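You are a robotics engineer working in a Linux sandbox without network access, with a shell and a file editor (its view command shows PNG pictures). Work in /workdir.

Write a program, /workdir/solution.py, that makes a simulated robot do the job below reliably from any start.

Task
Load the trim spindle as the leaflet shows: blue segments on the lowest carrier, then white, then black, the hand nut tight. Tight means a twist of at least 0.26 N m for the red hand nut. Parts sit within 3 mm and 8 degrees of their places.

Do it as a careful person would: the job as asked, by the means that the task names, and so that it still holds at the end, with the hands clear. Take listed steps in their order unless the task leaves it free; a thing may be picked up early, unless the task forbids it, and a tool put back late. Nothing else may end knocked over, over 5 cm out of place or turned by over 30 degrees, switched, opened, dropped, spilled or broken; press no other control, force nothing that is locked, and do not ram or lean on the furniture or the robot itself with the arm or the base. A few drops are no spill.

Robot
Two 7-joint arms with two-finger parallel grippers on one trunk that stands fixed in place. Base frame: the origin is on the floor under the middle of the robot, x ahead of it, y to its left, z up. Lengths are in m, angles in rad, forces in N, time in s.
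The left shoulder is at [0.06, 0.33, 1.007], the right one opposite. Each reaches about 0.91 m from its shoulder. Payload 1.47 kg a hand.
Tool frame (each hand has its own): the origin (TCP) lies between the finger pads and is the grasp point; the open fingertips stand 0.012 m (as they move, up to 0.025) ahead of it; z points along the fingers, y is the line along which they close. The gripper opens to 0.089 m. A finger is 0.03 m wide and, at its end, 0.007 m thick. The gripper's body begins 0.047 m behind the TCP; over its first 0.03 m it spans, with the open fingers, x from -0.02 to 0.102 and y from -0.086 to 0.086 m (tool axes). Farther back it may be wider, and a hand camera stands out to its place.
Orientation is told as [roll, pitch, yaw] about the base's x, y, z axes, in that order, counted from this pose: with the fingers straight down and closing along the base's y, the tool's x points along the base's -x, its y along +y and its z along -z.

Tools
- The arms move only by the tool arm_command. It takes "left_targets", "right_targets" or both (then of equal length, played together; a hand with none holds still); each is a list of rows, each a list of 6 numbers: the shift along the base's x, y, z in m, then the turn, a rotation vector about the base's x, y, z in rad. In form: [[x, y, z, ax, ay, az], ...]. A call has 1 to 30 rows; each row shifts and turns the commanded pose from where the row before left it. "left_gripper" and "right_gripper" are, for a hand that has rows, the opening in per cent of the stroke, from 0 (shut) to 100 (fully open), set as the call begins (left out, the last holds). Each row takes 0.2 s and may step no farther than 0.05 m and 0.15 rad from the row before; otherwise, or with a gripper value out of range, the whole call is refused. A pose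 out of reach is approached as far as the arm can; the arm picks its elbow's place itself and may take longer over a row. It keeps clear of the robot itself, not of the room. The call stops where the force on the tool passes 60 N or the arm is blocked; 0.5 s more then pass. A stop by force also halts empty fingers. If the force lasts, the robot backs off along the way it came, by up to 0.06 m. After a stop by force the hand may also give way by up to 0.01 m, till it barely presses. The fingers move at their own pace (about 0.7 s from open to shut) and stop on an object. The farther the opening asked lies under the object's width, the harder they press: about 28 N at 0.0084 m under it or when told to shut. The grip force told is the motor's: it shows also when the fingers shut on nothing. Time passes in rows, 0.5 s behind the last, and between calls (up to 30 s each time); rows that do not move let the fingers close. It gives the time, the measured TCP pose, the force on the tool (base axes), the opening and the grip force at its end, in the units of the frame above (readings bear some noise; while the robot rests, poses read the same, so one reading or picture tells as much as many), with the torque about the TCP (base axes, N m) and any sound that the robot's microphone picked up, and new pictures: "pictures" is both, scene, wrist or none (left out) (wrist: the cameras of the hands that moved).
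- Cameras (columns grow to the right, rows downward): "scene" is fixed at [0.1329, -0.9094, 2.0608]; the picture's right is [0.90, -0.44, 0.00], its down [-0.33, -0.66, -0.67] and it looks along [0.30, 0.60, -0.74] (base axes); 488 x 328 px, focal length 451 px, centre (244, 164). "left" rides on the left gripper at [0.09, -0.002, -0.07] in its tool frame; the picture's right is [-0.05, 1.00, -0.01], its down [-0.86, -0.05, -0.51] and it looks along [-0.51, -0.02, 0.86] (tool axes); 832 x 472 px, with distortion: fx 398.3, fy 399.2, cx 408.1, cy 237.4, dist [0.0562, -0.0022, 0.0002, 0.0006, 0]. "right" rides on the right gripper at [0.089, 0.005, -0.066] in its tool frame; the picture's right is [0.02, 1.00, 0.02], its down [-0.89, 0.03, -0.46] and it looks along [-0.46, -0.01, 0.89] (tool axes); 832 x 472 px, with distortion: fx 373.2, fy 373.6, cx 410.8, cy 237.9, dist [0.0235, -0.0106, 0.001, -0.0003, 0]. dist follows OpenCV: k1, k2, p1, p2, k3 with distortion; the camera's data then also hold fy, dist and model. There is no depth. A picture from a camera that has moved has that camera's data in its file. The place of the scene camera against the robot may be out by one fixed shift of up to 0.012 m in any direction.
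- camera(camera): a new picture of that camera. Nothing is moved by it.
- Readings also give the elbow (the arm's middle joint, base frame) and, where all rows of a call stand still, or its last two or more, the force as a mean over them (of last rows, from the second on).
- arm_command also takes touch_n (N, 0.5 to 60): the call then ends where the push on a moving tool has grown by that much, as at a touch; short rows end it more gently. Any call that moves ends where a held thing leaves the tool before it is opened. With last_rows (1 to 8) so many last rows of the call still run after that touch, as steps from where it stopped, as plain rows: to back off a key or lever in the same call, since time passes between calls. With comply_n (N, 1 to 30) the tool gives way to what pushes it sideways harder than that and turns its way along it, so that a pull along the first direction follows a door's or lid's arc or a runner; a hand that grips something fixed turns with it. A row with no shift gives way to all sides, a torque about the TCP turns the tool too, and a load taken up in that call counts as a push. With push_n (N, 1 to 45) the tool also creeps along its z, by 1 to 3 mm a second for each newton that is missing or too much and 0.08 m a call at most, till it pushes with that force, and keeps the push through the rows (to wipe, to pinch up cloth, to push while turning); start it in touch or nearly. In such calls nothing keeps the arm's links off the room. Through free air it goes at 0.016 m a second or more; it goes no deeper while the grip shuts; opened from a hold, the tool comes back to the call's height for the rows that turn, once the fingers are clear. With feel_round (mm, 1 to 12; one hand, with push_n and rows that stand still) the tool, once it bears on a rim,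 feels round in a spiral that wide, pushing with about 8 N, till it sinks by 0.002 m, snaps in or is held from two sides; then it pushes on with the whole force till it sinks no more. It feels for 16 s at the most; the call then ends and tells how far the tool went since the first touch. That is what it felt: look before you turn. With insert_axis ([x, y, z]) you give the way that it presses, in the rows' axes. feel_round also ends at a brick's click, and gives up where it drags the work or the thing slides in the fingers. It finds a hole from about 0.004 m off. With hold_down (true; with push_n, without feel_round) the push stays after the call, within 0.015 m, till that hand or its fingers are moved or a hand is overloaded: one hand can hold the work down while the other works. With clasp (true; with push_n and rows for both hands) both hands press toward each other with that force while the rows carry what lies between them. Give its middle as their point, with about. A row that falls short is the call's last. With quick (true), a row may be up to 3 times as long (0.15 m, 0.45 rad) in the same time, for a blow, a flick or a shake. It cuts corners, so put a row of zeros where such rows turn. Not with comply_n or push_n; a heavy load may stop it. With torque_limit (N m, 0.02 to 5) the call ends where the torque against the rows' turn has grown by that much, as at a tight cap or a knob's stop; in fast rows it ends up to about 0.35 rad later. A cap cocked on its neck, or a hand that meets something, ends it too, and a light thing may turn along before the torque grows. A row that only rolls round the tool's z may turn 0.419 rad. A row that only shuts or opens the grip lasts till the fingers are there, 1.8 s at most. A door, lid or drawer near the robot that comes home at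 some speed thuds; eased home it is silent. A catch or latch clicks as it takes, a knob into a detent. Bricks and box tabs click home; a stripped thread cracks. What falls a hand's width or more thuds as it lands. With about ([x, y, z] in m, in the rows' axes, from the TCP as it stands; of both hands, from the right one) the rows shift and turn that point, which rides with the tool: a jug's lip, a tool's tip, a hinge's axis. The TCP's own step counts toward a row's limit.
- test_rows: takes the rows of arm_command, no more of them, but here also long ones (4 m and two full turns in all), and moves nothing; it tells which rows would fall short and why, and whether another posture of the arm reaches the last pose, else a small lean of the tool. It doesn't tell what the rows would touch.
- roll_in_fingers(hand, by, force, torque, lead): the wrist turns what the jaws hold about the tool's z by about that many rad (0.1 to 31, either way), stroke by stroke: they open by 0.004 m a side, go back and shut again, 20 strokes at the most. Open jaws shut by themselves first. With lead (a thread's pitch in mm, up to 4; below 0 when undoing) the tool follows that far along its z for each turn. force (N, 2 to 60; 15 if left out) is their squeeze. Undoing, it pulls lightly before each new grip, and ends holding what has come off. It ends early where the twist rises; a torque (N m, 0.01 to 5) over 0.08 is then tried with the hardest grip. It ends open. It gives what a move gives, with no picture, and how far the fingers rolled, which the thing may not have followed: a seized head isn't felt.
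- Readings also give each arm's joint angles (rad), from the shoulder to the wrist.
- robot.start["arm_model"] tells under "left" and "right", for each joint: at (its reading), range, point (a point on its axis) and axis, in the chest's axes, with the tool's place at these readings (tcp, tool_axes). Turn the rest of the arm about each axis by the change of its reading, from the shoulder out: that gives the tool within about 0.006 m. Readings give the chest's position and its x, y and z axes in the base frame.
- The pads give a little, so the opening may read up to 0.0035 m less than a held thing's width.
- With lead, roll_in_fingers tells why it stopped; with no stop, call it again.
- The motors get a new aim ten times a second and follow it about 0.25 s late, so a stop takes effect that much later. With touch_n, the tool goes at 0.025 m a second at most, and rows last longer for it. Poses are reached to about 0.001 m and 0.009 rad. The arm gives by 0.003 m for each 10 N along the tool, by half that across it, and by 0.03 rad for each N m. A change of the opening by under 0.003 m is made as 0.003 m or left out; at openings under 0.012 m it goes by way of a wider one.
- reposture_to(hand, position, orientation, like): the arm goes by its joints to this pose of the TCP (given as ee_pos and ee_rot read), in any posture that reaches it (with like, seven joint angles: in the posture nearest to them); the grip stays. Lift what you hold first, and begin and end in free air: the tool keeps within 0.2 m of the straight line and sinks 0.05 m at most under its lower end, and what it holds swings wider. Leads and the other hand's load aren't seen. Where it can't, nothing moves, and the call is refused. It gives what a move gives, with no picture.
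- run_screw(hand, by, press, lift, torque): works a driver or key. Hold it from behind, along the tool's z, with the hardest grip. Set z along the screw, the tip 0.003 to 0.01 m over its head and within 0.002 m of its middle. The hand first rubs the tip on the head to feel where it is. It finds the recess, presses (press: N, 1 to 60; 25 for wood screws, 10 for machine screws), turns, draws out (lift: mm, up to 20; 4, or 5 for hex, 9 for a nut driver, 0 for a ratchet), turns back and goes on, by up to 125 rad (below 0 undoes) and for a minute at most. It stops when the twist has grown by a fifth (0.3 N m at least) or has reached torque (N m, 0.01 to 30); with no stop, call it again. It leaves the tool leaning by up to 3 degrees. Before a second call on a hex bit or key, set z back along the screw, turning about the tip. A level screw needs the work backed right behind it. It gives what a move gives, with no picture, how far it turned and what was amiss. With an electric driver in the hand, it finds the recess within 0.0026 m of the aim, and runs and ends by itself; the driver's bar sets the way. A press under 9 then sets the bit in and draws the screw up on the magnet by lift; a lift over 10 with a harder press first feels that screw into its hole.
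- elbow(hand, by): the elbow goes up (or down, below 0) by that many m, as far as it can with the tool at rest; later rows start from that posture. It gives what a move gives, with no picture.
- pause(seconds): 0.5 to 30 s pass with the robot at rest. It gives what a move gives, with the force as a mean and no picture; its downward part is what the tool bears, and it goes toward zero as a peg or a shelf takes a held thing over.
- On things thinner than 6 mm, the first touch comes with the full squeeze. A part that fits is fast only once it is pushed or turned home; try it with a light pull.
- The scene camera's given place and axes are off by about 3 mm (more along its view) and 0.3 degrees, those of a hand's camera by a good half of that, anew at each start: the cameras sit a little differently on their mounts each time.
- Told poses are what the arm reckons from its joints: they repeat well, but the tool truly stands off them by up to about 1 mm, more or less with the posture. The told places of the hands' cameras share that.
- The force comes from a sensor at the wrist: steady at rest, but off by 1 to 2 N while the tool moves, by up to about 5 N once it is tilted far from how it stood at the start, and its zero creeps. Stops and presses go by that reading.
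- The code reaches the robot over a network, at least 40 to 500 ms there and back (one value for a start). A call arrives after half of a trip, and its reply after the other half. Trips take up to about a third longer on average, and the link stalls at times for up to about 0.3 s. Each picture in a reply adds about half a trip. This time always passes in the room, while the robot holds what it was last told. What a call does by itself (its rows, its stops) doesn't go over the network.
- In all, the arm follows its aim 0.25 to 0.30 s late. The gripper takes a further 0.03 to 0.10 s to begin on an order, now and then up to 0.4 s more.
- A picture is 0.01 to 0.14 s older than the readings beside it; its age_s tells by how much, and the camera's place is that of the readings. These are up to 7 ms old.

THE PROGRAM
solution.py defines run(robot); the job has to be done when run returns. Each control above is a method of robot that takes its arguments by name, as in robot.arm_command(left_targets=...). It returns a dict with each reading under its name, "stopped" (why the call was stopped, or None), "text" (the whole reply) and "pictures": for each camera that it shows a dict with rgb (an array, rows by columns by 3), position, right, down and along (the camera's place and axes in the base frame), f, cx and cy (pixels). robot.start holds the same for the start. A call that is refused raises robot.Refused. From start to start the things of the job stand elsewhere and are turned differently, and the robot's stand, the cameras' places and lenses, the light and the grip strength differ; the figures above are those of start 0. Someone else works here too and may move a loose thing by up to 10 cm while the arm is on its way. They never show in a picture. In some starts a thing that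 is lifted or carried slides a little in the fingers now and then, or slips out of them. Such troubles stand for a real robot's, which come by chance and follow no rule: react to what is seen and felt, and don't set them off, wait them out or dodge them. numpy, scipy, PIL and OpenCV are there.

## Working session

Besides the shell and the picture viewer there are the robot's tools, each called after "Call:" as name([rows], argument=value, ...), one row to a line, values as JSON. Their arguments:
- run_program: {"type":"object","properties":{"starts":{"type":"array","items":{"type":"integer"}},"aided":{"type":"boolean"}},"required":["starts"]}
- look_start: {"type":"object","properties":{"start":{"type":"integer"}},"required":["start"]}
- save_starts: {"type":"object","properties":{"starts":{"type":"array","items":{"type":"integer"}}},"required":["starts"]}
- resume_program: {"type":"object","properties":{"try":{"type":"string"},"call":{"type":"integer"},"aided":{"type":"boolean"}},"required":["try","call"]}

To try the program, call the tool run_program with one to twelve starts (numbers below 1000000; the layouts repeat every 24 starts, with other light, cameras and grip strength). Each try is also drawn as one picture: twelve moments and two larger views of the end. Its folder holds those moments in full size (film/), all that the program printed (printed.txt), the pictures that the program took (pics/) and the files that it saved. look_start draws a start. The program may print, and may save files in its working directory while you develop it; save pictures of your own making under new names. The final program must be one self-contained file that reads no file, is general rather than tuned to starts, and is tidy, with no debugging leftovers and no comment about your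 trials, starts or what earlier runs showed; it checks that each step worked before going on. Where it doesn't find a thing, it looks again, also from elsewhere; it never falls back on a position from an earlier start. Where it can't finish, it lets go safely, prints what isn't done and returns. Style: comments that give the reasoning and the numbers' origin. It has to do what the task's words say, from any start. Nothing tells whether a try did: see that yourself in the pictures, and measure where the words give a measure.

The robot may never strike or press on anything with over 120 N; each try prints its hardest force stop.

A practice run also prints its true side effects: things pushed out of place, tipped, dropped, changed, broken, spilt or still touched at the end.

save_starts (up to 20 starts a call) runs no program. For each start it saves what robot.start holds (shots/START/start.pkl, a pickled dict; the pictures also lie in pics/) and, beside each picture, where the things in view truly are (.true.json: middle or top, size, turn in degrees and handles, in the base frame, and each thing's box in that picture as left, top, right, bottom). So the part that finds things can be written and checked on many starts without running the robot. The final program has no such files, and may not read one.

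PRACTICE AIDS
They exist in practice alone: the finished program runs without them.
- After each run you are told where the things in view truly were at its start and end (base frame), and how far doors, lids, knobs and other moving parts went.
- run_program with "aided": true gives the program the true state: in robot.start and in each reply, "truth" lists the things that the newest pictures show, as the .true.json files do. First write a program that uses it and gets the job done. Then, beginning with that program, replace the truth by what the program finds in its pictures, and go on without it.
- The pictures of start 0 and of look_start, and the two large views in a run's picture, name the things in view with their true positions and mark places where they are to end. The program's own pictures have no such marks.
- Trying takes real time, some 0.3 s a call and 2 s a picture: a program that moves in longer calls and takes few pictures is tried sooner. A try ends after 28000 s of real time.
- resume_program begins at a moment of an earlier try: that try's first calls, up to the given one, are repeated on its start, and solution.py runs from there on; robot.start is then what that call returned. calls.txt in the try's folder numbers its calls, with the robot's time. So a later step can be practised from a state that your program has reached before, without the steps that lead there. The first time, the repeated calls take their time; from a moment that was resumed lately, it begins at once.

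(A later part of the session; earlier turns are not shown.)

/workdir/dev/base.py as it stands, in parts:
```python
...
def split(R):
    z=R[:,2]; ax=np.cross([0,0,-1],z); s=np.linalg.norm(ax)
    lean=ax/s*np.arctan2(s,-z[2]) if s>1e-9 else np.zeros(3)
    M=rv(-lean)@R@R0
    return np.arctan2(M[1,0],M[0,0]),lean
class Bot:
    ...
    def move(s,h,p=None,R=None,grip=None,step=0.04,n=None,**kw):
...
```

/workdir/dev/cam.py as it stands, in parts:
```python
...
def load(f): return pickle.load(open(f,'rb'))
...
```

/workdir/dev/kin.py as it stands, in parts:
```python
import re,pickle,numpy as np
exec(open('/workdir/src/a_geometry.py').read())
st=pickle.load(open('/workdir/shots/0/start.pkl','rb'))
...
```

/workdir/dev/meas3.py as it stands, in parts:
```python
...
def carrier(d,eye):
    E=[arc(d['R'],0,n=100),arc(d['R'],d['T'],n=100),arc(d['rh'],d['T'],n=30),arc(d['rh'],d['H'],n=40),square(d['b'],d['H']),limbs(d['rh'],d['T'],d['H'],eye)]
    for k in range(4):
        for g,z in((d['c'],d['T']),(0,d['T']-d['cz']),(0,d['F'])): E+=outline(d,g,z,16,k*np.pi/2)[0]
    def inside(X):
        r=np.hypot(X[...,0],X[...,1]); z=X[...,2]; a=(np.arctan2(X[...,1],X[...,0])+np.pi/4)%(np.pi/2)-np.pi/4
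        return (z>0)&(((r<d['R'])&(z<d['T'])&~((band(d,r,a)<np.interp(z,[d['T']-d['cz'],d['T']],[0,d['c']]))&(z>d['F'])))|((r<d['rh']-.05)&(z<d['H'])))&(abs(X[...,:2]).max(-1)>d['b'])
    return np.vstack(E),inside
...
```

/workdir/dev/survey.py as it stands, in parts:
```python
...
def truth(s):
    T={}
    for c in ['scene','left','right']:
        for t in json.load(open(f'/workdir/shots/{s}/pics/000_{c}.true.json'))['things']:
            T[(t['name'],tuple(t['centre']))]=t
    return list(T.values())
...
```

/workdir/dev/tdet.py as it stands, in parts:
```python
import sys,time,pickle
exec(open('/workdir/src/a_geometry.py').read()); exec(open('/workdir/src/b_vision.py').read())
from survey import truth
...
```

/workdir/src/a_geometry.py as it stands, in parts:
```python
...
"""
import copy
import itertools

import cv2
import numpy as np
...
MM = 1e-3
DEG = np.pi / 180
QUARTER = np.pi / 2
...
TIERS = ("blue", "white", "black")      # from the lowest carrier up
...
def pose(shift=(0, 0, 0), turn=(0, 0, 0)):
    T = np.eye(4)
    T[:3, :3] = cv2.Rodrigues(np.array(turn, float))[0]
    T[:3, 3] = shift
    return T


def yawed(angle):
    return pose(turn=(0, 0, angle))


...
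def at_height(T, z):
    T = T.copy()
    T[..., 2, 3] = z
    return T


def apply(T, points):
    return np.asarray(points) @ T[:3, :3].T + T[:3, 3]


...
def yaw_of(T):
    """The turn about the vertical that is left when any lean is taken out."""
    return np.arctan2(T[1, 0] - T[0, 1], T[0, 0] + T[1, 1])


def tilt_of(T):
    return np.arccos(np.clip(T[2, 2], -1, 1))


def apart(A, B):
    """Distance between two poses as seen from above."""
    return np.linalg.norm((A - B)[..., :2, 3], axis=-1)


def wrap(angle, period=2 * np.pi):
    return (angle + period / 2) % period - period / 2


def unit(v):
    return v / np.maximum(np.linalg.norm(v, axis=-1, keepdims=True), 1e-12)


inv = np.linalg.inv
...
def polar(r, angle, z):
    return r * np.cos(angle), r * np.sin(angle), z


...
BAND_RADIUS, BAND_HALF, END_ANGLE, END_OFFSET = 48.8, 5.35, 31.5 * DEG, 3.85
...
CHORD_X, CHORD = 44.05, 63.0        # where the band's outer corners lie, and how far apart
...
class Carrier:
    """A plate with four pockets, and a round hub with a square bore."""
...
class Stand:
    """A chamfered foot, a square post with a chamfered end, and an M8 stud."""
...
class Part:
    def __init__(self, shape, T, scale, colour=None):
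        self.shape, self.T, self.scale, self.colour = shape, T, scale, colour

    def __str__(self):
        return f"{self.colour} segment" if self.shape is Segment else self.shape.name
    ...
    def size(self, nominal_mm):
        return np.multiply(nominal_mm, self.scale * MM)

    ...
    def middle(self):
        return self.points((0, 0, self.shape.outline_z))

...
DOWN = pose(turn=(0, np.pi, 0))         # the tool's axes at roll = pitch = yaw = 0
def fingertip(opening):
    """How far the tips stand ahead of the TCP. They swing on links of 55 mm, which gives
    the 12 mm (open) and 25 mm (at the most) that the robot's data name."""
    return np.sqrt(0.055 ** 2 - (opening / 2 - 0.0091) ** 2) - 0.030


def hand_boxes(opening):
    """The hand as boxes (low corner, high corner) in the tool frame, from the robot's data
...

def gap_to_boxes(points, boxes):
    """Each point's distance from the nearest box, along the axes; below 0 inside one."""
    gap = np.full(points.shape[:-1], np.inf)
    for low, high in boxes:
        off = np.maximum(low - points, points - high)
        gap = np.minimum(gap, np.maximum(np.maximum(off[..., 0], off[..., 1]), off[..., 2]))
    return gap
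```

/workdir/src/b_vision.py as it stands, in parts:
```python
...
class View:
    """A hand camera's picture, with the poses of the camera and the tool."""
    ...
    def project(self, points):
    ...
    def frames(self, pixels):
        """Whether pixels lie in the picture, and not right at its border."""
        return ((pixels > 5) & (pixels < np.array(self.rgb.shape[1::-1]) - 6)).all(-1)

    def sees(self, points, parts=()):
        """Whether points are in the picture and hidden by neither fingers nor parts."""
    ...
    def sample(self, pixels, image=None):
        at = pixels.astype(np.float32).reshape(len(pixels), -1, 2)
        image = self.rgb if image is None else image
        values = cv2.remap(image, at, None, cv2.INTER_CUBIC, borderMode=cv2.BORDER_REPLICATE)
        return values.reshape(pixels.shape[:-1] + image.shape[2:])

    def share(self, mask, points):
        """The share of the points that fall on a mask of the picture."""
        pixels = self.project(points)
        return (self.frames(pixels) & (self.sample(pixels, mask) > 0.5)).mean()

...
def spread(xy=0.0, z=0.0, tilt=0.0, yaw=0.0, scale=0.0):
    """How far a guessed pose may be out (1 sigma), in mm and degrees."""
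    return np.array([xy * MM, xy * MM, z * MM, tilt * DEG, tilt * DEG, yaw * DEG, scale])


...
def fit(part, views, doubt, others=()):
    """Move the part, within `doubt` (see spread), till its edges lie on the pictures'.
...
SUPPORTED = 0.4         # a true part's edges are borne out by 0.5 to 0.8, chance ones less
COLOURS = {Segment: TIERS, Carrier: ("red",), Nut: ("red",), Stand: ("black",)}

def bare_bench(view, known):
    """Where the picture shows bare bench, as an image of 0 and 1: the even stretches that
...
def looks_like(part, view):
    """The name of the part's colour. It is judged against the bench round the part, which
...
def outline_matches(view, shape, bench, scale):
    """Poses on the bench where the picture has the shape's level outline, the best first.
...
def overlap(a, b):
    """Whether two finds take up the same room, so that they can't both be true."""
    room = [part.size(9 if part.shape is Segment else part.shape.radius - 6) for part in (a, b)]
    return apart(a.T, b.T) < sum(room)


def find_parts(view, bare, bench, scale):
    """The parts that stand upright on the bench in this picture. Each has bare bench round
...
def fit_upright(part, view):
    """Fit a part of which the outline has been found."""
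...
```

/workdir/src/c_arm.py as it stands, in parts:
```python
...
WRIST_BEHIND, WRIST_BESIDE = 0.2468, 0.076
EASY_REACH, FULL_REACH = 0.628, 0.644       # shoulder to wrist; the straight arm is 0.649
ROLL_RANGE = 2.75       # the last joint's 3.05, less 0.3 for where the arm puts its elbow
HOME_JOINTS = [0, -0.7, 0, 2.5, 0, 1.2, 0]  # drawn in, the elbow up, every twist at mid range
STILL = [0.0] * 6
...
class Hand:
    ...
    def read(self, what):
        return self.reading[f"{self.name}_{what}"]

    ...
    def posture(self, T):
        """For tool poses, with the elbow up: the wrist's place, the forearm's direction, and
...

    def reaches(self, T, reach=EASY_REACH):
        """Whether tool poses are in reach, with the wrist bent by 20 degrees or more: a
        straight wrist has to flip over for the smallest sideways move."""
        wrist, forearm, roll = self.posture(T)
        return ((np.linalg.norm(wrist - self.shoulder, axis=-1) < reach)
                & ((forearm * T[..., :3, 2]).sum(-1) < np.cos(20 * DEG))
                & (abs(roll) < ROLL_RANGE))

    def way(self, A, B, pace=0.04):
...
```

```bash
cd /workdir && df -h . | tail -1 && ls runs/009_start22/pics | head -5 && python - <<'E'
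s=open('src/a_geometry.py').read()
s=s.replace("import copy\nimport itertools\n","import copy\nfrom collections import namedtuple\nfrom functools import lru_cache\n")
s=s.replace('''def gap_to_boxes(''','''@lru_cache
def hand_points(opening):
    """Points all over those boxes, so close that not even the stud could pass between."""
    points = []
    for low, high in hand_boxes(opening):
        ticks = [np.linspace(a, b, 2 + int((b - a) / 0.011)) for a, b in zip(low, high)]
        grid = np.stack(np.meshgrid(*ticks), axis=-1).reshape(-1, 3)
        points.append(grid[((grid == low) | (grid == high)).any(1)])
    return np.vstack(points)


def gap_to_boxes(''')
s=s.replace('''def tilt_of(T):''','''def levelled(T):
    return pose(T[:3, 3], (0, 0, yaw_of(T)))


def tilt_of(T):''')
s=s.replace('''        self.shape, self.T, self.scale, self.colour = shape, T, scale, colour
''','''        self.shape, self.T, self.scale, self.colour = shape, T, scale, colour
        self.seen_from = np.inf         # the distance of the closest look at it
''')
open('src/a_geometry.py','w').write(s)

s=open('src/c_arm.py').read()
s=s.replace('''EASY_REACH, FULL_REACH = 0.628, 0.644       # shoulder to wrist; the straight arm is 0.649
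ROLL_RANGE = 2.75       # the last joint's 3.05, less 0.3 for where the arm puts its elbow
''','''REACH = 0.644           # shoulder to wrist; the straight arm is 0.649
ROLL_RANGE = 2.85       # the last joint's 3.05, less 0.2 for where the arm puts its elbow
''')
s=s.replace('''    def reaches(self, T, reach=EASY_REACH):
        """Whether tool poses are in reach, with the wrist bent by 20 degrees or more: a
        straight wrist has to flip over for the smallest sideways move."""
        wrist, forearm, roll = self.posture(T)
        return ((np.linalg.norm(wrist - self.shoulder, axis=-1) < reach)
                & ((forearm * T[..., :3, 2]).sum(-1) < np.cos(20 * DEG))
                & (abs(roll) < ROLL_RANGE))
''','''    def reaches(self, T, spare):
        """Whether tool poses are in reach, with that many mm and a third as many degrees to
        spare. The wrist must stay bent: a straight one flips over at any sideways move."""
        wrist, forearm, roll = self.posture(T)
        return ((np.linalg.norm(wrist - self.shoulder, axis=-1) < REACH - spare * MM)
                & ((forearm * T[..., :3, 2]).sum(-1) < np.cos((14 + spare / 3) * DEG))
                & (abs(roll) < ROLL_RANGE - spare / 3 * DEG))

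    def forearm_points(self, T):
        """The underside of wrist and forearm, which come low when the tool leans."""
        wrist, forearm, _ = self.posture(T)
        along, across = np.mgrid[-0.25:0.06:0.012, -0.1:0.1:0.012].reshape(2, -1, 1)
        return wrist + along * forearm + across * unit(np.cross(forearm, (0, 0, 1))) - (0, 0, 0.06)
''')
s=s.replace("HOME_JOINTS = [0, -0.7, 0, 2.5, 0, 1.2, 0] ","HOME_JOINTS = [0, -0.7, 0, 2.4, 0, 1.4, 0] ")
open('src/c_arm.py','w').write(s)

s=open('src/b_vision.py').read()
s+='''

def triangulate_carrier(views):
    """A carrier that the last picture and an earlier one show, with its size and height.
    One picture alone can't tell a small, near carrier from a large, far one."""
    view, eye = views[-1], views[-1].camera[:3, 3]
    guesses = [Part(Carrier, T, 1, "red") for z in BENCH_GUESS + np.arange(-0.06, 0.06, 0.008)
               for T in outline_matches(view, Carrier, z, 1)[:2]]
    finds = [(fit(part, [view], spread(xy=2, z=3, yaw=3)), part)
             for part in guesses if looks_like(part, view) == "red"]
    for support, part in sorted(finds, key=lambda find: -find[0])[:3]:
        for other in views[:-1]:
            trials = [Part(Carrier, pose((s - 1) * (part.T[:3, 3] - eye)) @ part.T, s, "red")
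                      for s in np.arange(0.86, 1.15, 0.02)]
            supports = [fit(trial, [other], spread(xy=1)) for trial in trials]
            best = trials[np.argmax(supports)]
            if min(support, max(supports)) > SUPPORTED and other.sees(best.hull()).mean() > 0.6:
                fit(best, [view, other], spread(xy=4, z=8, yaw=1, scale=0.02))
                return best
    return None
'''
s=s.replace('''COLOURS = {''','''BENCH_GUESS = 0.75      # a bench's usual height; it serves only till the true one is measured
COLOURS = {''')
open('src/b_vision.py','w').write(s)
E
cat > src/d_scene.py <<'E'
# -------------------------------------------------------------- what stands on the bench

CELL = 2 * MM
MAP = np.stack(np.mgrid[0.2:1.15:CELL, -0.75:0.85:CELL], axis=-1)   # all that the arms reach
KIT = {(Carrier, "red"): 3, (Nut, "red"): 1, **{(Segment, tier): 4 for tier in TIERS}}


def cells_of(points):
    index = np.rint((points[..., :2] - MAP[0, 0]) / CELL).astype(int)
    return tuple(index[..., k].clip(0, MAP.shape[k] - 1) for k in (0, 1))


def disc(radius):
    side = np.arange(-int(radius / CELL), int(radius / CELL) + 1) * CELL
    return (np.hypot(side, side[:, None]) <= radius + CELL / 4).astype(np.uint8)


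def depth_in(mask):
    """For each cell, how far it lies inside the mask."""
    return cv2.distanceTransform(mask.astype(np.uint8), cv2.DIST_L2, 5) * CELL


class Scene:
    def __init__(self, carrier):
        self.bench, self.scale = carrier.T[2, 3], carrier.scale
        self.stand = None
        self.stack = []                 # what sits on the stand, in the order it was put on
        self.loose = [carrier]
        # The cells of the map that are known to be bench, with nothing on it but parts.
        self.clear = np.linalg.norm(MAP - carrier.T[:2, 3], axis=-1) < 0.1

    @property
    def parts(self):
        return self.loose + self.stack + ([self.stand] if self.stand else [])

    @property
    def carriers(self):
        return [part for part in self.stack if part.shape is Carrier]

    @property
    def top(self):
        """The part that the next one goes onto."""
        return [self.stand, *self.carriers][-1]

    @property
    def aloft(self):
        """The TCP's height at which the fingers pass 15 mm or more over the stud."""
        return self.bench + (Stand.height * self.scale + 40) * MM

    def missing(self):
        kinds = [(part.shape, part.colour) for part in self.loose + self.stack]
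        return [kind for kind, count in KIT.items() if kinds.count(kind) < count]

    def wanted(self):
        """The kind of part that the leaflet asks for next, and the seats that are free for
        it, as poses relative to the top part."""
        tier, step = divmod(len(self.stack), 5)
        top = self.top
        if step:
            pocket = pose(top.size((CHORD_X, 0, Carrier.pocket_floor)))
            seats = [yawed(k * QUARTER) @ pocket for k in range(4)]
            return (Segment, TIERS[tier]), [seat for seat in seats if all(
                apart(top.T @ seat, part.T) > 0.02 for part in self.stack[5 * tier + 1:])]
        seat = pose(top.size((0, 0, Carrier.height if tier else Stand.foot)))
        if tier == len(TIERS):
            return (Nut, "red"), [seat]
        # A carrier has some slack on the post, so it is squared to the post itself.
        return (Carrier, "red"), [seat @ yawed(yaw_of(self.stand.T) - yaw_of(top.T))]

    def covered(self, parts, margin):
        """The cells that lie under these parts or within a margin of them."""
        mask = np.zeros(self.clear.shape, np.uint8)
        for part in parts:
            corners = np.stack(cells_of(part.hull())[::-1], axis=-1).astype(np.int32)
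            cv2.fillConvexPoly(mask, cv2.convexHull(corners), 1)
        return cv2.dilate(mask, disc(margin)) > 0

    def bare_in(self, view):
        known = (self.clear & ~self.covered(self.parts, 0.02))[::3, ::3]
        return bare_bench(view, np.insert(MAP[::3, ::3][known], 2, self.bench, axis=-1))

    def observe(self, view):
        """Take in what a picture shows: bare bench, parts, and places that parts have left."""
        bare = self.bare_in(view)
        pixels = view.project(np.insert(MAP, 2, self.bench, axis=-1))
        self.clear |= view.frames(pixels) & (view.sample(pixels, bare) > 0.5)
        if self.stack and view.sees(self.top.hull()).mean() > 0.7:
            self.track_spindle(view, trust=False)
        finds = find_parts(view, bare, self.bench, self.scale)
        noted = [self.note(find, view) for find in finds]
        self.loose = [part for part in self.loose if part in noted
                      or view.share(bare, part.points(part.shape.skin)) < 0.6]
        # Edges, and the strips that parts hide, never show as bare.
        self.clear = cv2.morphologyEx((self.clear | self.covered(finds, 0.012)).astype(np.uint8),
                                      cv2.MORPH_CLOSE, disc(0.008)) > 0

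    def note(self, find, view):
        """Enter a find, as the known part that lay there or as a new one."""
        find.seen_from = np.linalg.norm(find.middle() - view.camera[:3, 3])
        if find.shape is Stand:
            if self.stack:
                return None
            known = self.stand = self.stand or find
        elif self.stack and overlap(find, self.stand):
            return None
        else:
            there = [part for part in self.loose if overlap(part, find)]
            known = next((part for part in there if part.shape is find.shape), find)
            if known is find and any(part.shape.radius > find.shape.radius for part in there):
                return None             # a stretch of a larger part's rim
            self.loose = [part for part in self.loose if part not in there] + [known]
        if find.seen_from < known.seen_from or apart(find.T, known.T) > 6 * MM:
            turn = wrap(yaw_of(find.T) - yaw_of(known.T), find.shape.period or 2 * np.pi)
            known.T = pose(find.T[:3, 3], (0, 0, yaw_of(known.T) + turn * (find.shape is not Nut)))
            known.colour, known.seen_from = find.colour, find.seen_from
        return known

    def track_spindle(self, view, hidden_by=(), trust=True):
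        """Find the top part in a picture, and move the whole spindle along with it. From a
        picture not to be trusted for fine work, only a gross move is taken. Returns
        whether the spindle was found."""
        top = self.top
        others = [*hidden_by, *(part for part in [self.stand, *self.stack] if part is not top)]
        seen = top.at(top.T)
        if fit(seen, [view], spread(xy=2.5, yaw=2 * (top.shape is Carrier)), others) < SUPPORTED:
            trials = [top.at(T) for T in outline_matches(view, top.shape, top.T[2, 3], top.scale)]
            seen = next((trial for trial in trials[:4] if looks_like(trial, view) == top.colour
                         and fit_upright(trial, view) > SUPPORTED), None)
            if seen is None:
                return False
            turn = wrap(yaw_of(seen.T) - yaw_of(top.T), QUARTER)
            seen.T = pose(seen.T[:3, 3], (0, 0, yaw_of(top.T) + turn))
        if trust or apart(seen.T, top.T) > 6 * MM:
            self.move_spindle(seen.T @ inv(top.T))
        return True

    def move_spindle(self, change):
        for part in [self.stand, *self.stack]:
            part.T = change @ part.T


class Obstacles:
    """How high things reach over each cell of the map, widened by a margin. Of whatever is
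    neither bench nor part only the outline is known, so it is taken to rise from there:
    steeply like a bottle, or gently like the leaflet, which leans back at 50 degrees."""
    STEEP, GENTLE = 6.0, 1.3

    def __init__(self, scene, parts, margin, slope):
        before_bench = ~np.maximum.accumulate(scene.clear) & (MAP[..., 0] < 0.6)
        depth = depth_in(~scene.clear & ~(before_bench & scene.clear.any(0)))
        heights = (depth > 0) * np.minimum(0.03 + slope * depth, 0.3)
        for part in parts:
            hull = part.hull()
            np.maximum.at(heights, cells_of(hull), hull[:, 2] - scene.bench)
        self.top = scene.bench + cv2.dilate(heights, disc(margin))

    def admit(self, hand, T, points, spare=MM):
        """Whether the arm and these points of the tool frame pass over everything. The
        fingers' shape is known best; what is behind them gets 5 mm more."""
        spare = spare + 5 * MM * (points[:, 2] < -0.02)
        points, arm = apply(T, points), hand.forearm_points(T)
        return ((points[:, 2] - spare > self.top[cells_of(points)]).all()
                and (arm[:, 2] > self.top[cells_of(arm)]).all())
E
cat > src/e_plan.py <<'E'
# ---------------------------------------------------------------------------- planning

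class Grip:
    """A way to hold a part: the tool's pose T in the part's frame. The jaws close across
    `point` (nominal mm), where the fingertips end. The tool may lean about the closing
    line, which reaches farther; above 0 it leans away from its camera's side."""

    def __init__(self, part, point, yaw, width, lean, aside=None, twist=0.0):
        if aside is None:               # the tips' low corner may dip 2.8 mm under the point
            aside = -np.sign(lean) * max(0, 15 - 2.8 / max(abs(np.sin(lean)), 0.01))
        self.lean, self.twist, self.width = lean, twist, float(part.size(width))
        self.opening = self.width + (26 if twist else 14) * MM
        tool = pose(turn=(0, lean, 0)) @ DOWN @ pose((-aside * MM, 0, -fingertip(self.width)))
        self.T = pose(part.size(point), (0, 0, yaw)) @ tool
        # Jaws that come at a twist turn the part square to themselves as they close.
        self.approach = pose(part.size(point), (0, 0, yaw + twist)) @ tool

    @property
    def points(self):
        return np.vstack([hand_points(self.opening), hand_points(self.width)])


# How high on each part the fingertips end: over the pocket's rim (3.3), over the plate,
# on the knob, and over the hub of a second carrier (80).
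TIP_HEIGHT = {Segment: 5.2, Carrier: 14, Nut: 6, Stand: 86}


def seating_grips(part):
    """The grips in which a part can go to its seat."""
    point, width = (0, 0, TIP_HEIGHT[part.shape]), part.shape.grip_width
    if part.shape is Segment:
        # End to end, with the camera outside, or the hand would meet the post; on the
        # lowest carrier it even has to lean away from it. The fingers stand 7.5 mm
        # outward, to pass the neighbouring segments.
        return [Grip(part, point, np.pi, width, lean * DEG, aside=-7.5) for lean in (0, -7.5)]
    return [Grip(part, point, yaw * DEG, width, 0) for yaw in range(0, 360, 30)]


def carrying_grips(part):
    """All the grips in which a part can be moved about the bench, the plainest first."""
    z = TIP_HEIGHT[part.shape]
    step = {Segment: 180, Stand: 90}.get(part.shape, 30)
    holds = [((0, 0, z), yaw * DEG, part.shape.grip_width, 0) for yaw in range(0, 360, step)]
    if part.shape is Segment:           # also across the band, whose curve adds to its width
        holds += [(np.subtract(polar(BAND_RADIUS - 1, at * DEG, z), (CHORD_X, 0, 0)),
                   (at + side) * DEG, 2 * BAND_HALF + 2, twist * DEG) for side in (90, -90)
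                  for at, twist in ((0, 0), (18, 0), (-18, 0), (18, 25), (-18, -25))]
    grips = [Grip(part, point, yaw, width, lean * DEG, twist=twist)
             for point, yaw, width, twist in holds for lean in (0, 20, -20, 35, -35, 48)]
    return sorted(grips, key=lambda grip: abs(grip.lean) + 2 * abs(grip.twist))


def poses_at(places, z, yaws):
    """Level poses for every place (first axis) and yaw (second axis)."""
    T = np.tile([pose((0, 0, z), (0, 0, yaw)) for yaw in yaws], (len(places), 1, 1, 1))
    T[..., :2, 3] = places[:, None]
    return T


def off_line(points, a, b):
    """The points' distances from the stretch between a and b, as seen from above."""
    along = ((points - a) * (b - a)).sum(-1) / (((b - a) ** 2).sum(-1) + 1e-9)
    return np.linalg.norm(points - a - along.clip(0, 1)[..., None] * (b - a), axis=-1)


# A part goes either to a seat (relative to the top part) or to a place on the bench.
Move = namedtuple("Move", "part hand grip seat place")


class Planner:
    """Chooses the next move. A bold planner uses the arms' last reserve, passes closer by
    the parts, and reaches over the leaflet."""
    AMPLE = 28                          # mm of reach to spare at a place of our own choosing

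    def __init__(self, scene, hands, bold):
        self.scene, self.hands = scene, hands
        self.spare, self.margin = (0, 3 * MM) if bold else (16, 5 * MM)
        self.slope = Obstacles.GENTLE if bold else Obstacles.STEEP

    def obstacles(self, without, margin=None, slope=None):
        parts = [part for part in self.scene.parts if part not in without]
        return Obstacles(self.scene, parts, margin or self.margin, slope or self.slope)

    def reaches(self, hand, T, spare):
        """Whether the hand can come down on these tool poses from aloft."""
        return hand.reaches(T, spare) & hand.reaches(at_height(T, self.scene.aloft), spare)

    def takes(self, part, choices):
        """Of pairs of hand and grip, those that can take the part where it lies."""
        on_spindle = overlap(part, self.scene.stand)
        obstacles = self.obstacles([part, *self.scene.stack * on_spindle])
        return [(hand, grip) for hand, grip in choices
                if self.reaches(hand, part.T @ grip.approach, self.spare)
                and obstacles.admit(hand, part.T @ grip.approach, grip.points)]

    def either_hand(self, grips):
        return [(hand, grip) for grip in grips for hand in self.hands]

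    def seatings(self, part, seats):
        """For each pair of hand and grip, the seats that it can put such a part in."""
        scene = self.scene
        if part.shape is not Segment:   # the others fit four ways round
            seats = [seats[0] @ yawed(k * QUARTER) for k in range(4)]
        around = [scene.stand] * (part.shape is not Segment)
        obstacles = self.obstacles([*scene.stack, *around], 4 * MM, Obstacles.GENTLE)
        return {(hand, grip): fitting for hand, grip in self.either_hand(seating_grips(part))
                if (fitting := [seat for seat in seats for T in [scene.top.T @ seat @ grip.T]
                                if self.reaches(hand, T, self.spare)
                                and obstacles.admit(hand, T, grip.points)])}

    def effort(self, move):
        """Short ways and little turning are best, and a hand that is out already."""
        A, B = move.part.T @ move.grip.T, self.scene.top.T @ move.seat @ move.grip.T
        now, first, second = move.hand.posture(np.array([move.hand.T, A, B]))[2]
        turning = abs(now - first) + 2 * abs(first - second) + abs(second)
        return apart(A, B) + 0.03 * turning + abs(move.grip.lean) + 0.1 * move.hand.parked

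    def next_move(self):
        """Seat a part if one can go straight to its seat, else set one down where it can."""
        kind, seats = self.scene.wanted()
        parts = [part for part in self.scene.loose if (part.shape, part.colour) == kind]
        parts.sort(key=lambda part: apart(part.T, self.scene.stand.T))
        seatings = self.seatings(parts[0], seats)
        moves = [Move(part, hand, grip, seat, None) for part in parts
                 for hand, grip in self.takes(part, seatings) for seat in seatings[hand, grip]]
        if moves or not seatings:
            return min(moves, key=self.effort, default=None)
        return next(filter(None, (self.shift(part, list(seatings)) for part in parts)), None)

    def make_room(self):
        """When no wanted part can be brought on: put one, or else a neighbour, elsewhere."""
        kind, _ = self.scene.wanted()
        wanted = [part for part in self.scene.loose if (part.shape, part.colour) == kind]
        nearest = sorted(self.scene.loose, key=lambda a: min(apart(a.T, b.T) for b in wanted))
        return next(filter(None, (self.put_aside(part, part.T, part.T) for part in nearest)), None)

    def put_aside(self, part, A, B):
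        """Move a part well away from the stretch between two poses."""
        upright = [grip for grip in carrying_grips(part) if not grip.lean and not grip.twist]
        return self.shift(part, self.either_hand(upright[::3]), (A[:2, 3], B[:2, 3]))

    def free_places(self, part, keep_off=None):
        """Places where the part could lie, and the room round each. They keep 20 mm from
        the bench's edge and from strange things, and farther from the stand."""
        scene = self.scene
        radius, stand = part.size(part.shape.radius), scene.stand.T[:2, 3]
        others = scene.covered([other for other in scene.parts if other is not part], 0)
        places, inside, room = (a[::8, ::8] for a in (
            MAP, depth_in(scene.clear) - radius, depth_in(scene.clear & ~others) - radius))
        good = (inside > 0.02) & (room > (-0.012 if part.shape is Segment else 0.008))
        for a, b in filter(None, [(stand, stand), keep_off]):
            good &= off_line(places, a, b) > radius + 0.09
        return places[good], room[good]

    def shift(self, part, takers, keep_off=None):
        """Move a part to a free place from which one of the takers can take it."""
        givers = self.takes(part, self.either_hand(carrying_grips(part)))
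        places, room = self.free_places(part, keep_off)
        if not givers or not len(places):
            return None
        turns = np.arange(-180, 180, 30) * DEG
        spots = poses_at(places, self.scene.bench, yaw_of(part.T) + turns)
        cost = apart(spots, part.T) + 0.02 * abs(turns) - 4 * np.minimum(room, 0.025)[:, None]
        spots = spots.reshape(-1, 4, 4)[np.argsort(cost, axis=None)]
        taken = np.transpose([self.reaches(hand, spots @ grip.T, self.AMPLE)
                              for hand, grip in takers])
        spots, taken = spots[taken.any(1)], taken[taken.any(1)]
        obstacles = self.obstacles([part], self.margin + 5 * MM)
        for hand, grip in givers:
            points = np.vstack([grip.points, part.at(inv(grip.T) @ pose((0, 0, 2 * MM))).hull()])
            for i in np.flatnonzero(self.reaches(hand, spots @ grip.T, 16))[:200]:
                if obstacles.admit(hand, spots[i] @ grip.T, points) and any(
                        able and obstacles.admit(taker, spots[i] @ hold.T, hold.points)
                        for able, (taker, hold) in zip(taken[i], takers)):
                    return Move(part, hand, grip, None, spots[i])
        return None

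    def pocket_tools(self, stands):
        """For poses of the stand, and each pocket of its lowest carrier: grips and tool poses."""
        stand = self.scene.stand
        pocket = pose(stand.size((CHORD_X, 0, Stand.foot + Carrier.pocket_floor)))
        grips = seating_grips(Part(Segment, pocket, stand.scale))
        return [[(grip, stands @ yawed(k * QUARTER) @ pocket @ grip.T) for grip in grips]
                for k in range(4)]

    def served(self, stands, spare):
        """For poses of the stand, whether some hand reaches each of its pockets."""
        return np.all([np.any([np.all([self.reaches(hand, T, spare) for _, T in tools], 0)
                               for hand in self.hands], 0)
                       for tools in self.pocket_tools(stands)], 0)

    def unhindered(self, stand, obstacles):
        return all(obstacles.admit(self.hands[0], T, grip.points) or
                   obstacles.admit(self.hands[1], T, grip.points)
                   for tools in self.pocket_tools(stand) for grip, T in tools)

    def stand_move(self):
        """A move toward having the stand where the hands can get all round it; None if it
        is there. It is slid no farther than it has to be, once its way is cleared."""
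        scene, T = self.scene, self.scene.stand.T
        spare, margin = (2, 4 * MM) if scene.stack else (18, 8 * MM)
        if self.served(T, spare) and self.unhindered(
                T, self.obstacles(scene.parts, margin, Obstacles.GENTLE)):
            return None
        places = MAP[::4, ::4][(depth_in(scene.clear) > 0.09)[::4, ::4]]
        places = places[np.linalg.norm(places - T[:2, 3], axis=1) < 0.22]
        turns = np.arange(-25, 26, 12.5) * DEG
        goals = poses_at(places, scene.bench, yaw_of(T) + turns)
        in_way = np.transpose([off_line(part.hull()[::5, None, :2], T[:2, 3], places).min(0)
                               < scene.stand.size(Stand.radius + 8) for part in scene.loose])
        # Clearing a part away counts like sliding the stand farther by the part's radius.
        clearing = in_way @ [part.size(part.shape.radius) for part in scene.loose]
        cost = np.where(self.served(goals, self.AMPLE),
                        apart(goals, T) + 0.02 * abs(turns) + clearing[:, None], np.inf)
        handle = scene.top if len(scene.carriers) == len(TIERS) else scene.stand
        obstacles = self.obstacles([scene.stand, *scene.stack], slope=Obstacles.GENTLE)
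        holders = [(hand, grip) for hand, grip in self.either_hand(carrying_grips(handle))
                   if self.reaches(hand, handle.T @ grip.T, 8)
                   and obstacles.admit(hand, handle.T @ grip.T, grip.points)]
        obstacles = self.obstacles(scene.parts, 14 * MM, Obstacles.GENTLE)
        for index in np.argsort(cost, axis=None)[:min(300, np.isfinite(cost).sum())]:
            i, j = np.unravel_index(index, cost.shape)
            place = goals[i, j] @ inv(T) @ handle.T
            holder = next(((hand, grip) for hand, grip in holders
                           if self.reaches(hand, place @ grip.T, 8) and np.ptp(
                               hand.posture(np.array([handle.T, place]) @ grip.T)[2]) < 2), None)
            if holder and self.unhindered(goals[i, j], obstacles):
                if not in_way[i].any():
                    return Move(handle, *holder, None, place)
                for k in np.flatnonzero(in_way[i]):
                    if move := self.put_aside(scene.loose[k], T, goals[i, j]):
                        return move
        return None
E
cat > dev/off.py <<'E'
import sys,time,pickle,glob
for f in sorted(glob.glob('/workdir/src/*.py')): exec(compile(open(f).read(),f,'exec'))
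from survey import truth
np.set_printoptions(precision=3,suppress=True,linewidth=170)
def loadv(f):
    v=View.__new__(View); v.__dict__=pickle.load(open(f,'rb')); v.rgb=v.rgb.astype(np.float32); return v
class FakeRobot:
    def __init__(s,n): s.start=pickle.load(open(f'/workdir/shots/{n%24}/start.pkl','rb'))
def draw(sc):
    im=np.zeros(sc.clear.shape+(3,),np.uint8); im[sc.clear]=110
    for p in sc.parts: im[cells_of(p.hull())]={'red':(0,80,255),'blue':(255,80,0),'white':(255,255,255),'black':(0,0,0)}[p.colour]
    return im[::-1,::-1].copy()
E
cat > dev/tsurvey.py <<'E'
from off import *
ims=[]
for d in sorted(glob.glob('/workdir/runs/00[89]_*')):
    s=int(d.split('start')[1]); V=[loadv(f'{d}/v{i}.pkl') for i in range(8)]; T=truth(s); t0=time.time()
    z0=T[0]['foot_top_z'][0]; sc=[t for t in T if 'stand' in t['name']][0]['size'][2]/.126
    c=triangulate_carrier(V[:2]); print(s,'dz %.1f dscale %.4f'%((c.T[2,3]-z0)*1e3,c.scale-sc),round(time.time()-t0,1))
    S=Scene(c)
    for v in V: S.observe(v)
    err=[]
    for p in S.parts:
        c=[t for t in T if p.shape.name in t['name'] and (p.shape is not Segment or p.colour in t['name']) and np.hypot(*(t['centre'][:2]-p.T[:2,3]))<.008]
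        if c: err.append([*(p.T[:2,3]-c[0]['centre'][:2])*1e3,wrap(yaw_of(p.T)/DEG-90-c[0]['yaw'],360 if p.shape is Segment else 90)])
        else: print('  extra',p,p.T[:2,3])
    print('  ',len(S.parts),S.missing(),'mean',np.mean(err,0),'max',np.abs(err).max(0),'stand',np.array(err[-1]),round(time.time()-t0,1))
    ims.append(draw(S)); pickle.dump(S,open(f'scene{s}.pkl','wb'))
cv2.imwrite('m1.png',np.vstack([np.hstack(ims[i:i+2]) for i in range(0,len(ims),2)]))
E
cd dev && OMP_NUM_THREADS=1 python tsurvey.py
```

```text
/dev/vda        252G  1.9G   80G   3% /
000_left.json
000_left.png
000_right.json
000_right.png
000_scene.json
21 dz 0.4 dscale -0.0002 3.0
  extra blue segment [0.837 0.345]
  extra black segment [ 0.935 -0.222]
  extra white segment [0.821 0.33 ]
  extra white segment [0.827 0.362]
  extra black segment [ 0.94  -0.185]
  extra black segment [ 0.953 -0.203]
  extra nut [0.527 0.169]
  extra black segment [0.852 0.139]
  extra black segment [0.853 0.121]
  extra white segment [0.768 0.105]
  extra white segment [0.879 0.031]
  extra white segment [ 0.686 -0.367]
  extra white segment [0.843 0.083]
  extra white segment [ 0.712 -0.365]
  extra white segment [ 0.703 -0.017]
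  extra white segment [ 0.717 -0.18 ]
   29 [] mean [-0.066 -0.133 -0.221] max [0.85  0.992 0.964] stand [0.236 0.108 0.964] 15.3
4 dz 3.4 dscale -0.0055 3.3
  extra white segment [0.89  0.427]
  extra white segment [ 0.836 -0.114]
  extra white segment [0.88  0.452]
  extra black segment [0.884 0.109]
  extra blue segment [ 0.664 -0.202]
  extra white segment [ 0.844 -0.093]
  extra nut [ 0.609 -0.118]
  extra white segment [ 0.77  -0.646]
   24 [] mean [ 1.042  0.94  -0.173] max [2.325 1.693 3.025] stand [ 1.536  1.074 -3.025] 16.1
13 dz 1.2 dscale -0.0064 3.7
  extra black segment [0.875 0.074]
  extra white segment [0.871 0.139]
  extra black segment [0.849 0.003]
  extra white segment [0.876 0.167]
  extra black segment [0.877 0.098]
  extra white segment [ 0.703 -0.246]
  extra black segment [0.94  0.207]
  extra black segment [ 0.842 -0.03 ]
  extra white segment [ 0.816 -0.178]
  extra white segment [ 0.825 -0.131]
  extra white segment [ 0.838 -0.111]
  extra black segment [ 0.848 -0.089]
  extra nut [ 0.578 -0.041]
  extra white segment [ 0.621 -0.084]
   29 [] mean [2.408 0.46  0.115] max [3.954 1.618 2.167] stand [0.751 0.172 2.167] 16.6
20 dz 1.1 dscale -0.0084 3.1
  extra white segment [0.738 0.057]
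  extra black segment [0.861 0.276]
  extra black segment [0.864 0.075]
  extra white segment [ 0.889 -0.274]
  extra white segment [0.854 0.057]
  extra nut [0.536 0.113]
  extra black segment [ 0.883 -0.252]
   23 [] mean [ 0.984 -0.282 -0.146] max [2.258 1.738 1.41 ] stand [1.144 0.558 1.23 ] 14.8
22 dz -1.2 dscale -0.0019 3.2
  extra nut [0.575 0.168]
  extra black segment [ 0.962 -0.103]
  extra white segment [ 0.933 -0.368]
  extra white segment [0.873 0.112]
  extra white segment [0.835 0.321]
  extra black segment [0.848 0.24 ]
  extra white segment [0.597 0.047]
  extra white segment [0.876 0.073]
  extra black segment [ 0.775 -0.564]
  extra white segment [0.883 0.034]
  extra white segment [0.91  0.034]
  extra black segment [ 0.776 -0.329]
   28 [] mean [ 0.434 -0.297  0.122] max [1.86  1.489 0.877] stand [ 1.012 -0.104  0.7  ] 15.3
3 dz -0.0 dscale -0.0082 3.6
  extra white segment [0.856 0.142]
  extra black segment [ 0.696 -0.116]
  extra nut [0.559 0.105]
  extra black segment [ 0.847 -0.053]
  extra black segment [ 0.68  -0.081]
  extra white segment [ 0.846 -0.029]
   22 [] mean [-0.577  0.755  0.774] max [ 2.23   1.837 14.87 ] stand [ 0.564  0.359 14.87 ] 15.3
5 dz -0.7 dscale -0.0020 3.9
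  extra blue segment [0.876 0.044]
  extra black segment [ 0.83  -0.148]
  extra black segment [ 0.814 -0.166]
  extra white segment [ 0.818 -0.274]
  extra black segment [ 0.81  -0.538]
  extra nut [0.568 0.021]
   22 [] mean [-0.116  0.971 -0.131] max [1.399 1.743 4.523] stand [ 0.015  1.57  -4.523] 16.5
7 dz 1.1 dscale -0.0046 3.3
  extra white segment [0.833 0.146]
  extra white segment [0.881 0.637]
  extra white segment [0.829 0.165]
  extra white segment [0.789 0.337]
  extra nut [0.556 0.279]
  extra white segment [ 0.917 -0.005]
  extra white segment [ 0.932 -0.017]
   23 [] mean [ 0.334  0.008 -0.174] max [3.264 1.616 2.053] stand [-0.296 -0.472  2.053] 15.0
```

View /workdir/dev/m1.png

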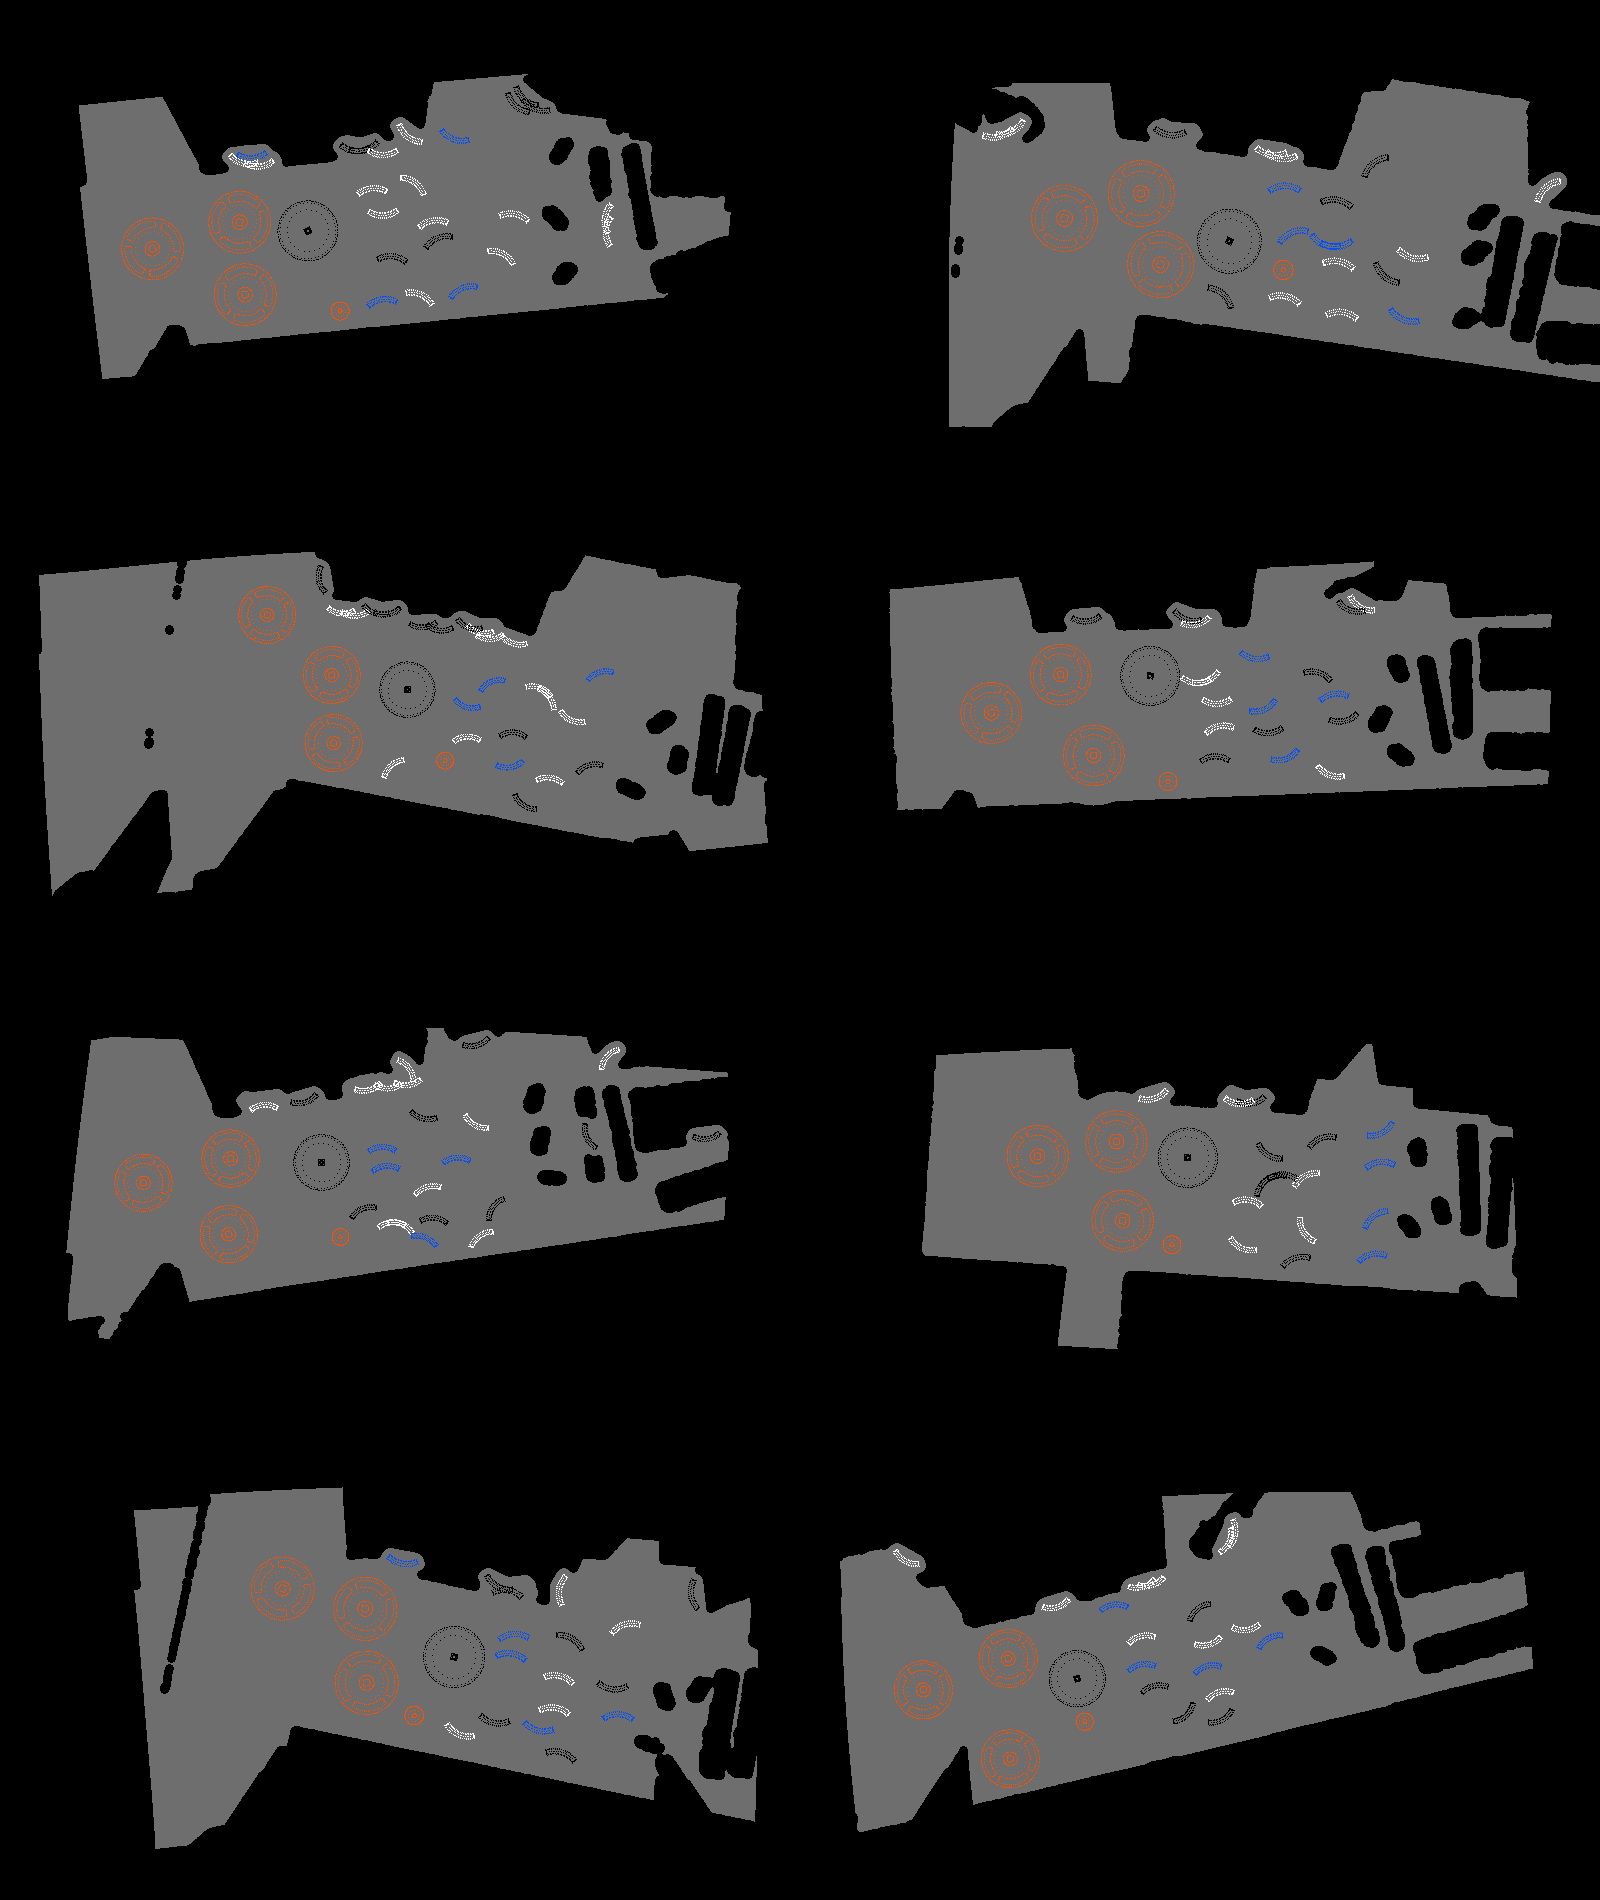

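```bash
cd /workdir/dev && cat > q2.py <<'E'
from off import *
ims=[]
for d,s,i in (('008',21,2),('008',21,5),('009',13,0),('009',3,3)):
    v=loadv(f'../runs/{d}_start{s}/v{i}.pkl'); S=pickle.load(open(f'scene{s}.pkl','rb')); b=S.bare_in(v)>0
    im=v.rgb.clip(0,255).astype(np.uint8); im[b^ndimage.binary_erosion(b)]=(0,255,0); ims.append(im[::-1,::-1,::-1])
cv2.imwrite('m1.png',np.vstack([np.hstack(ims[i:i+2]) for i in range(0,len(ims),2)]))
E
OMP_NUM_THREADS=1 python q2.py
```

```text
(no output)
```

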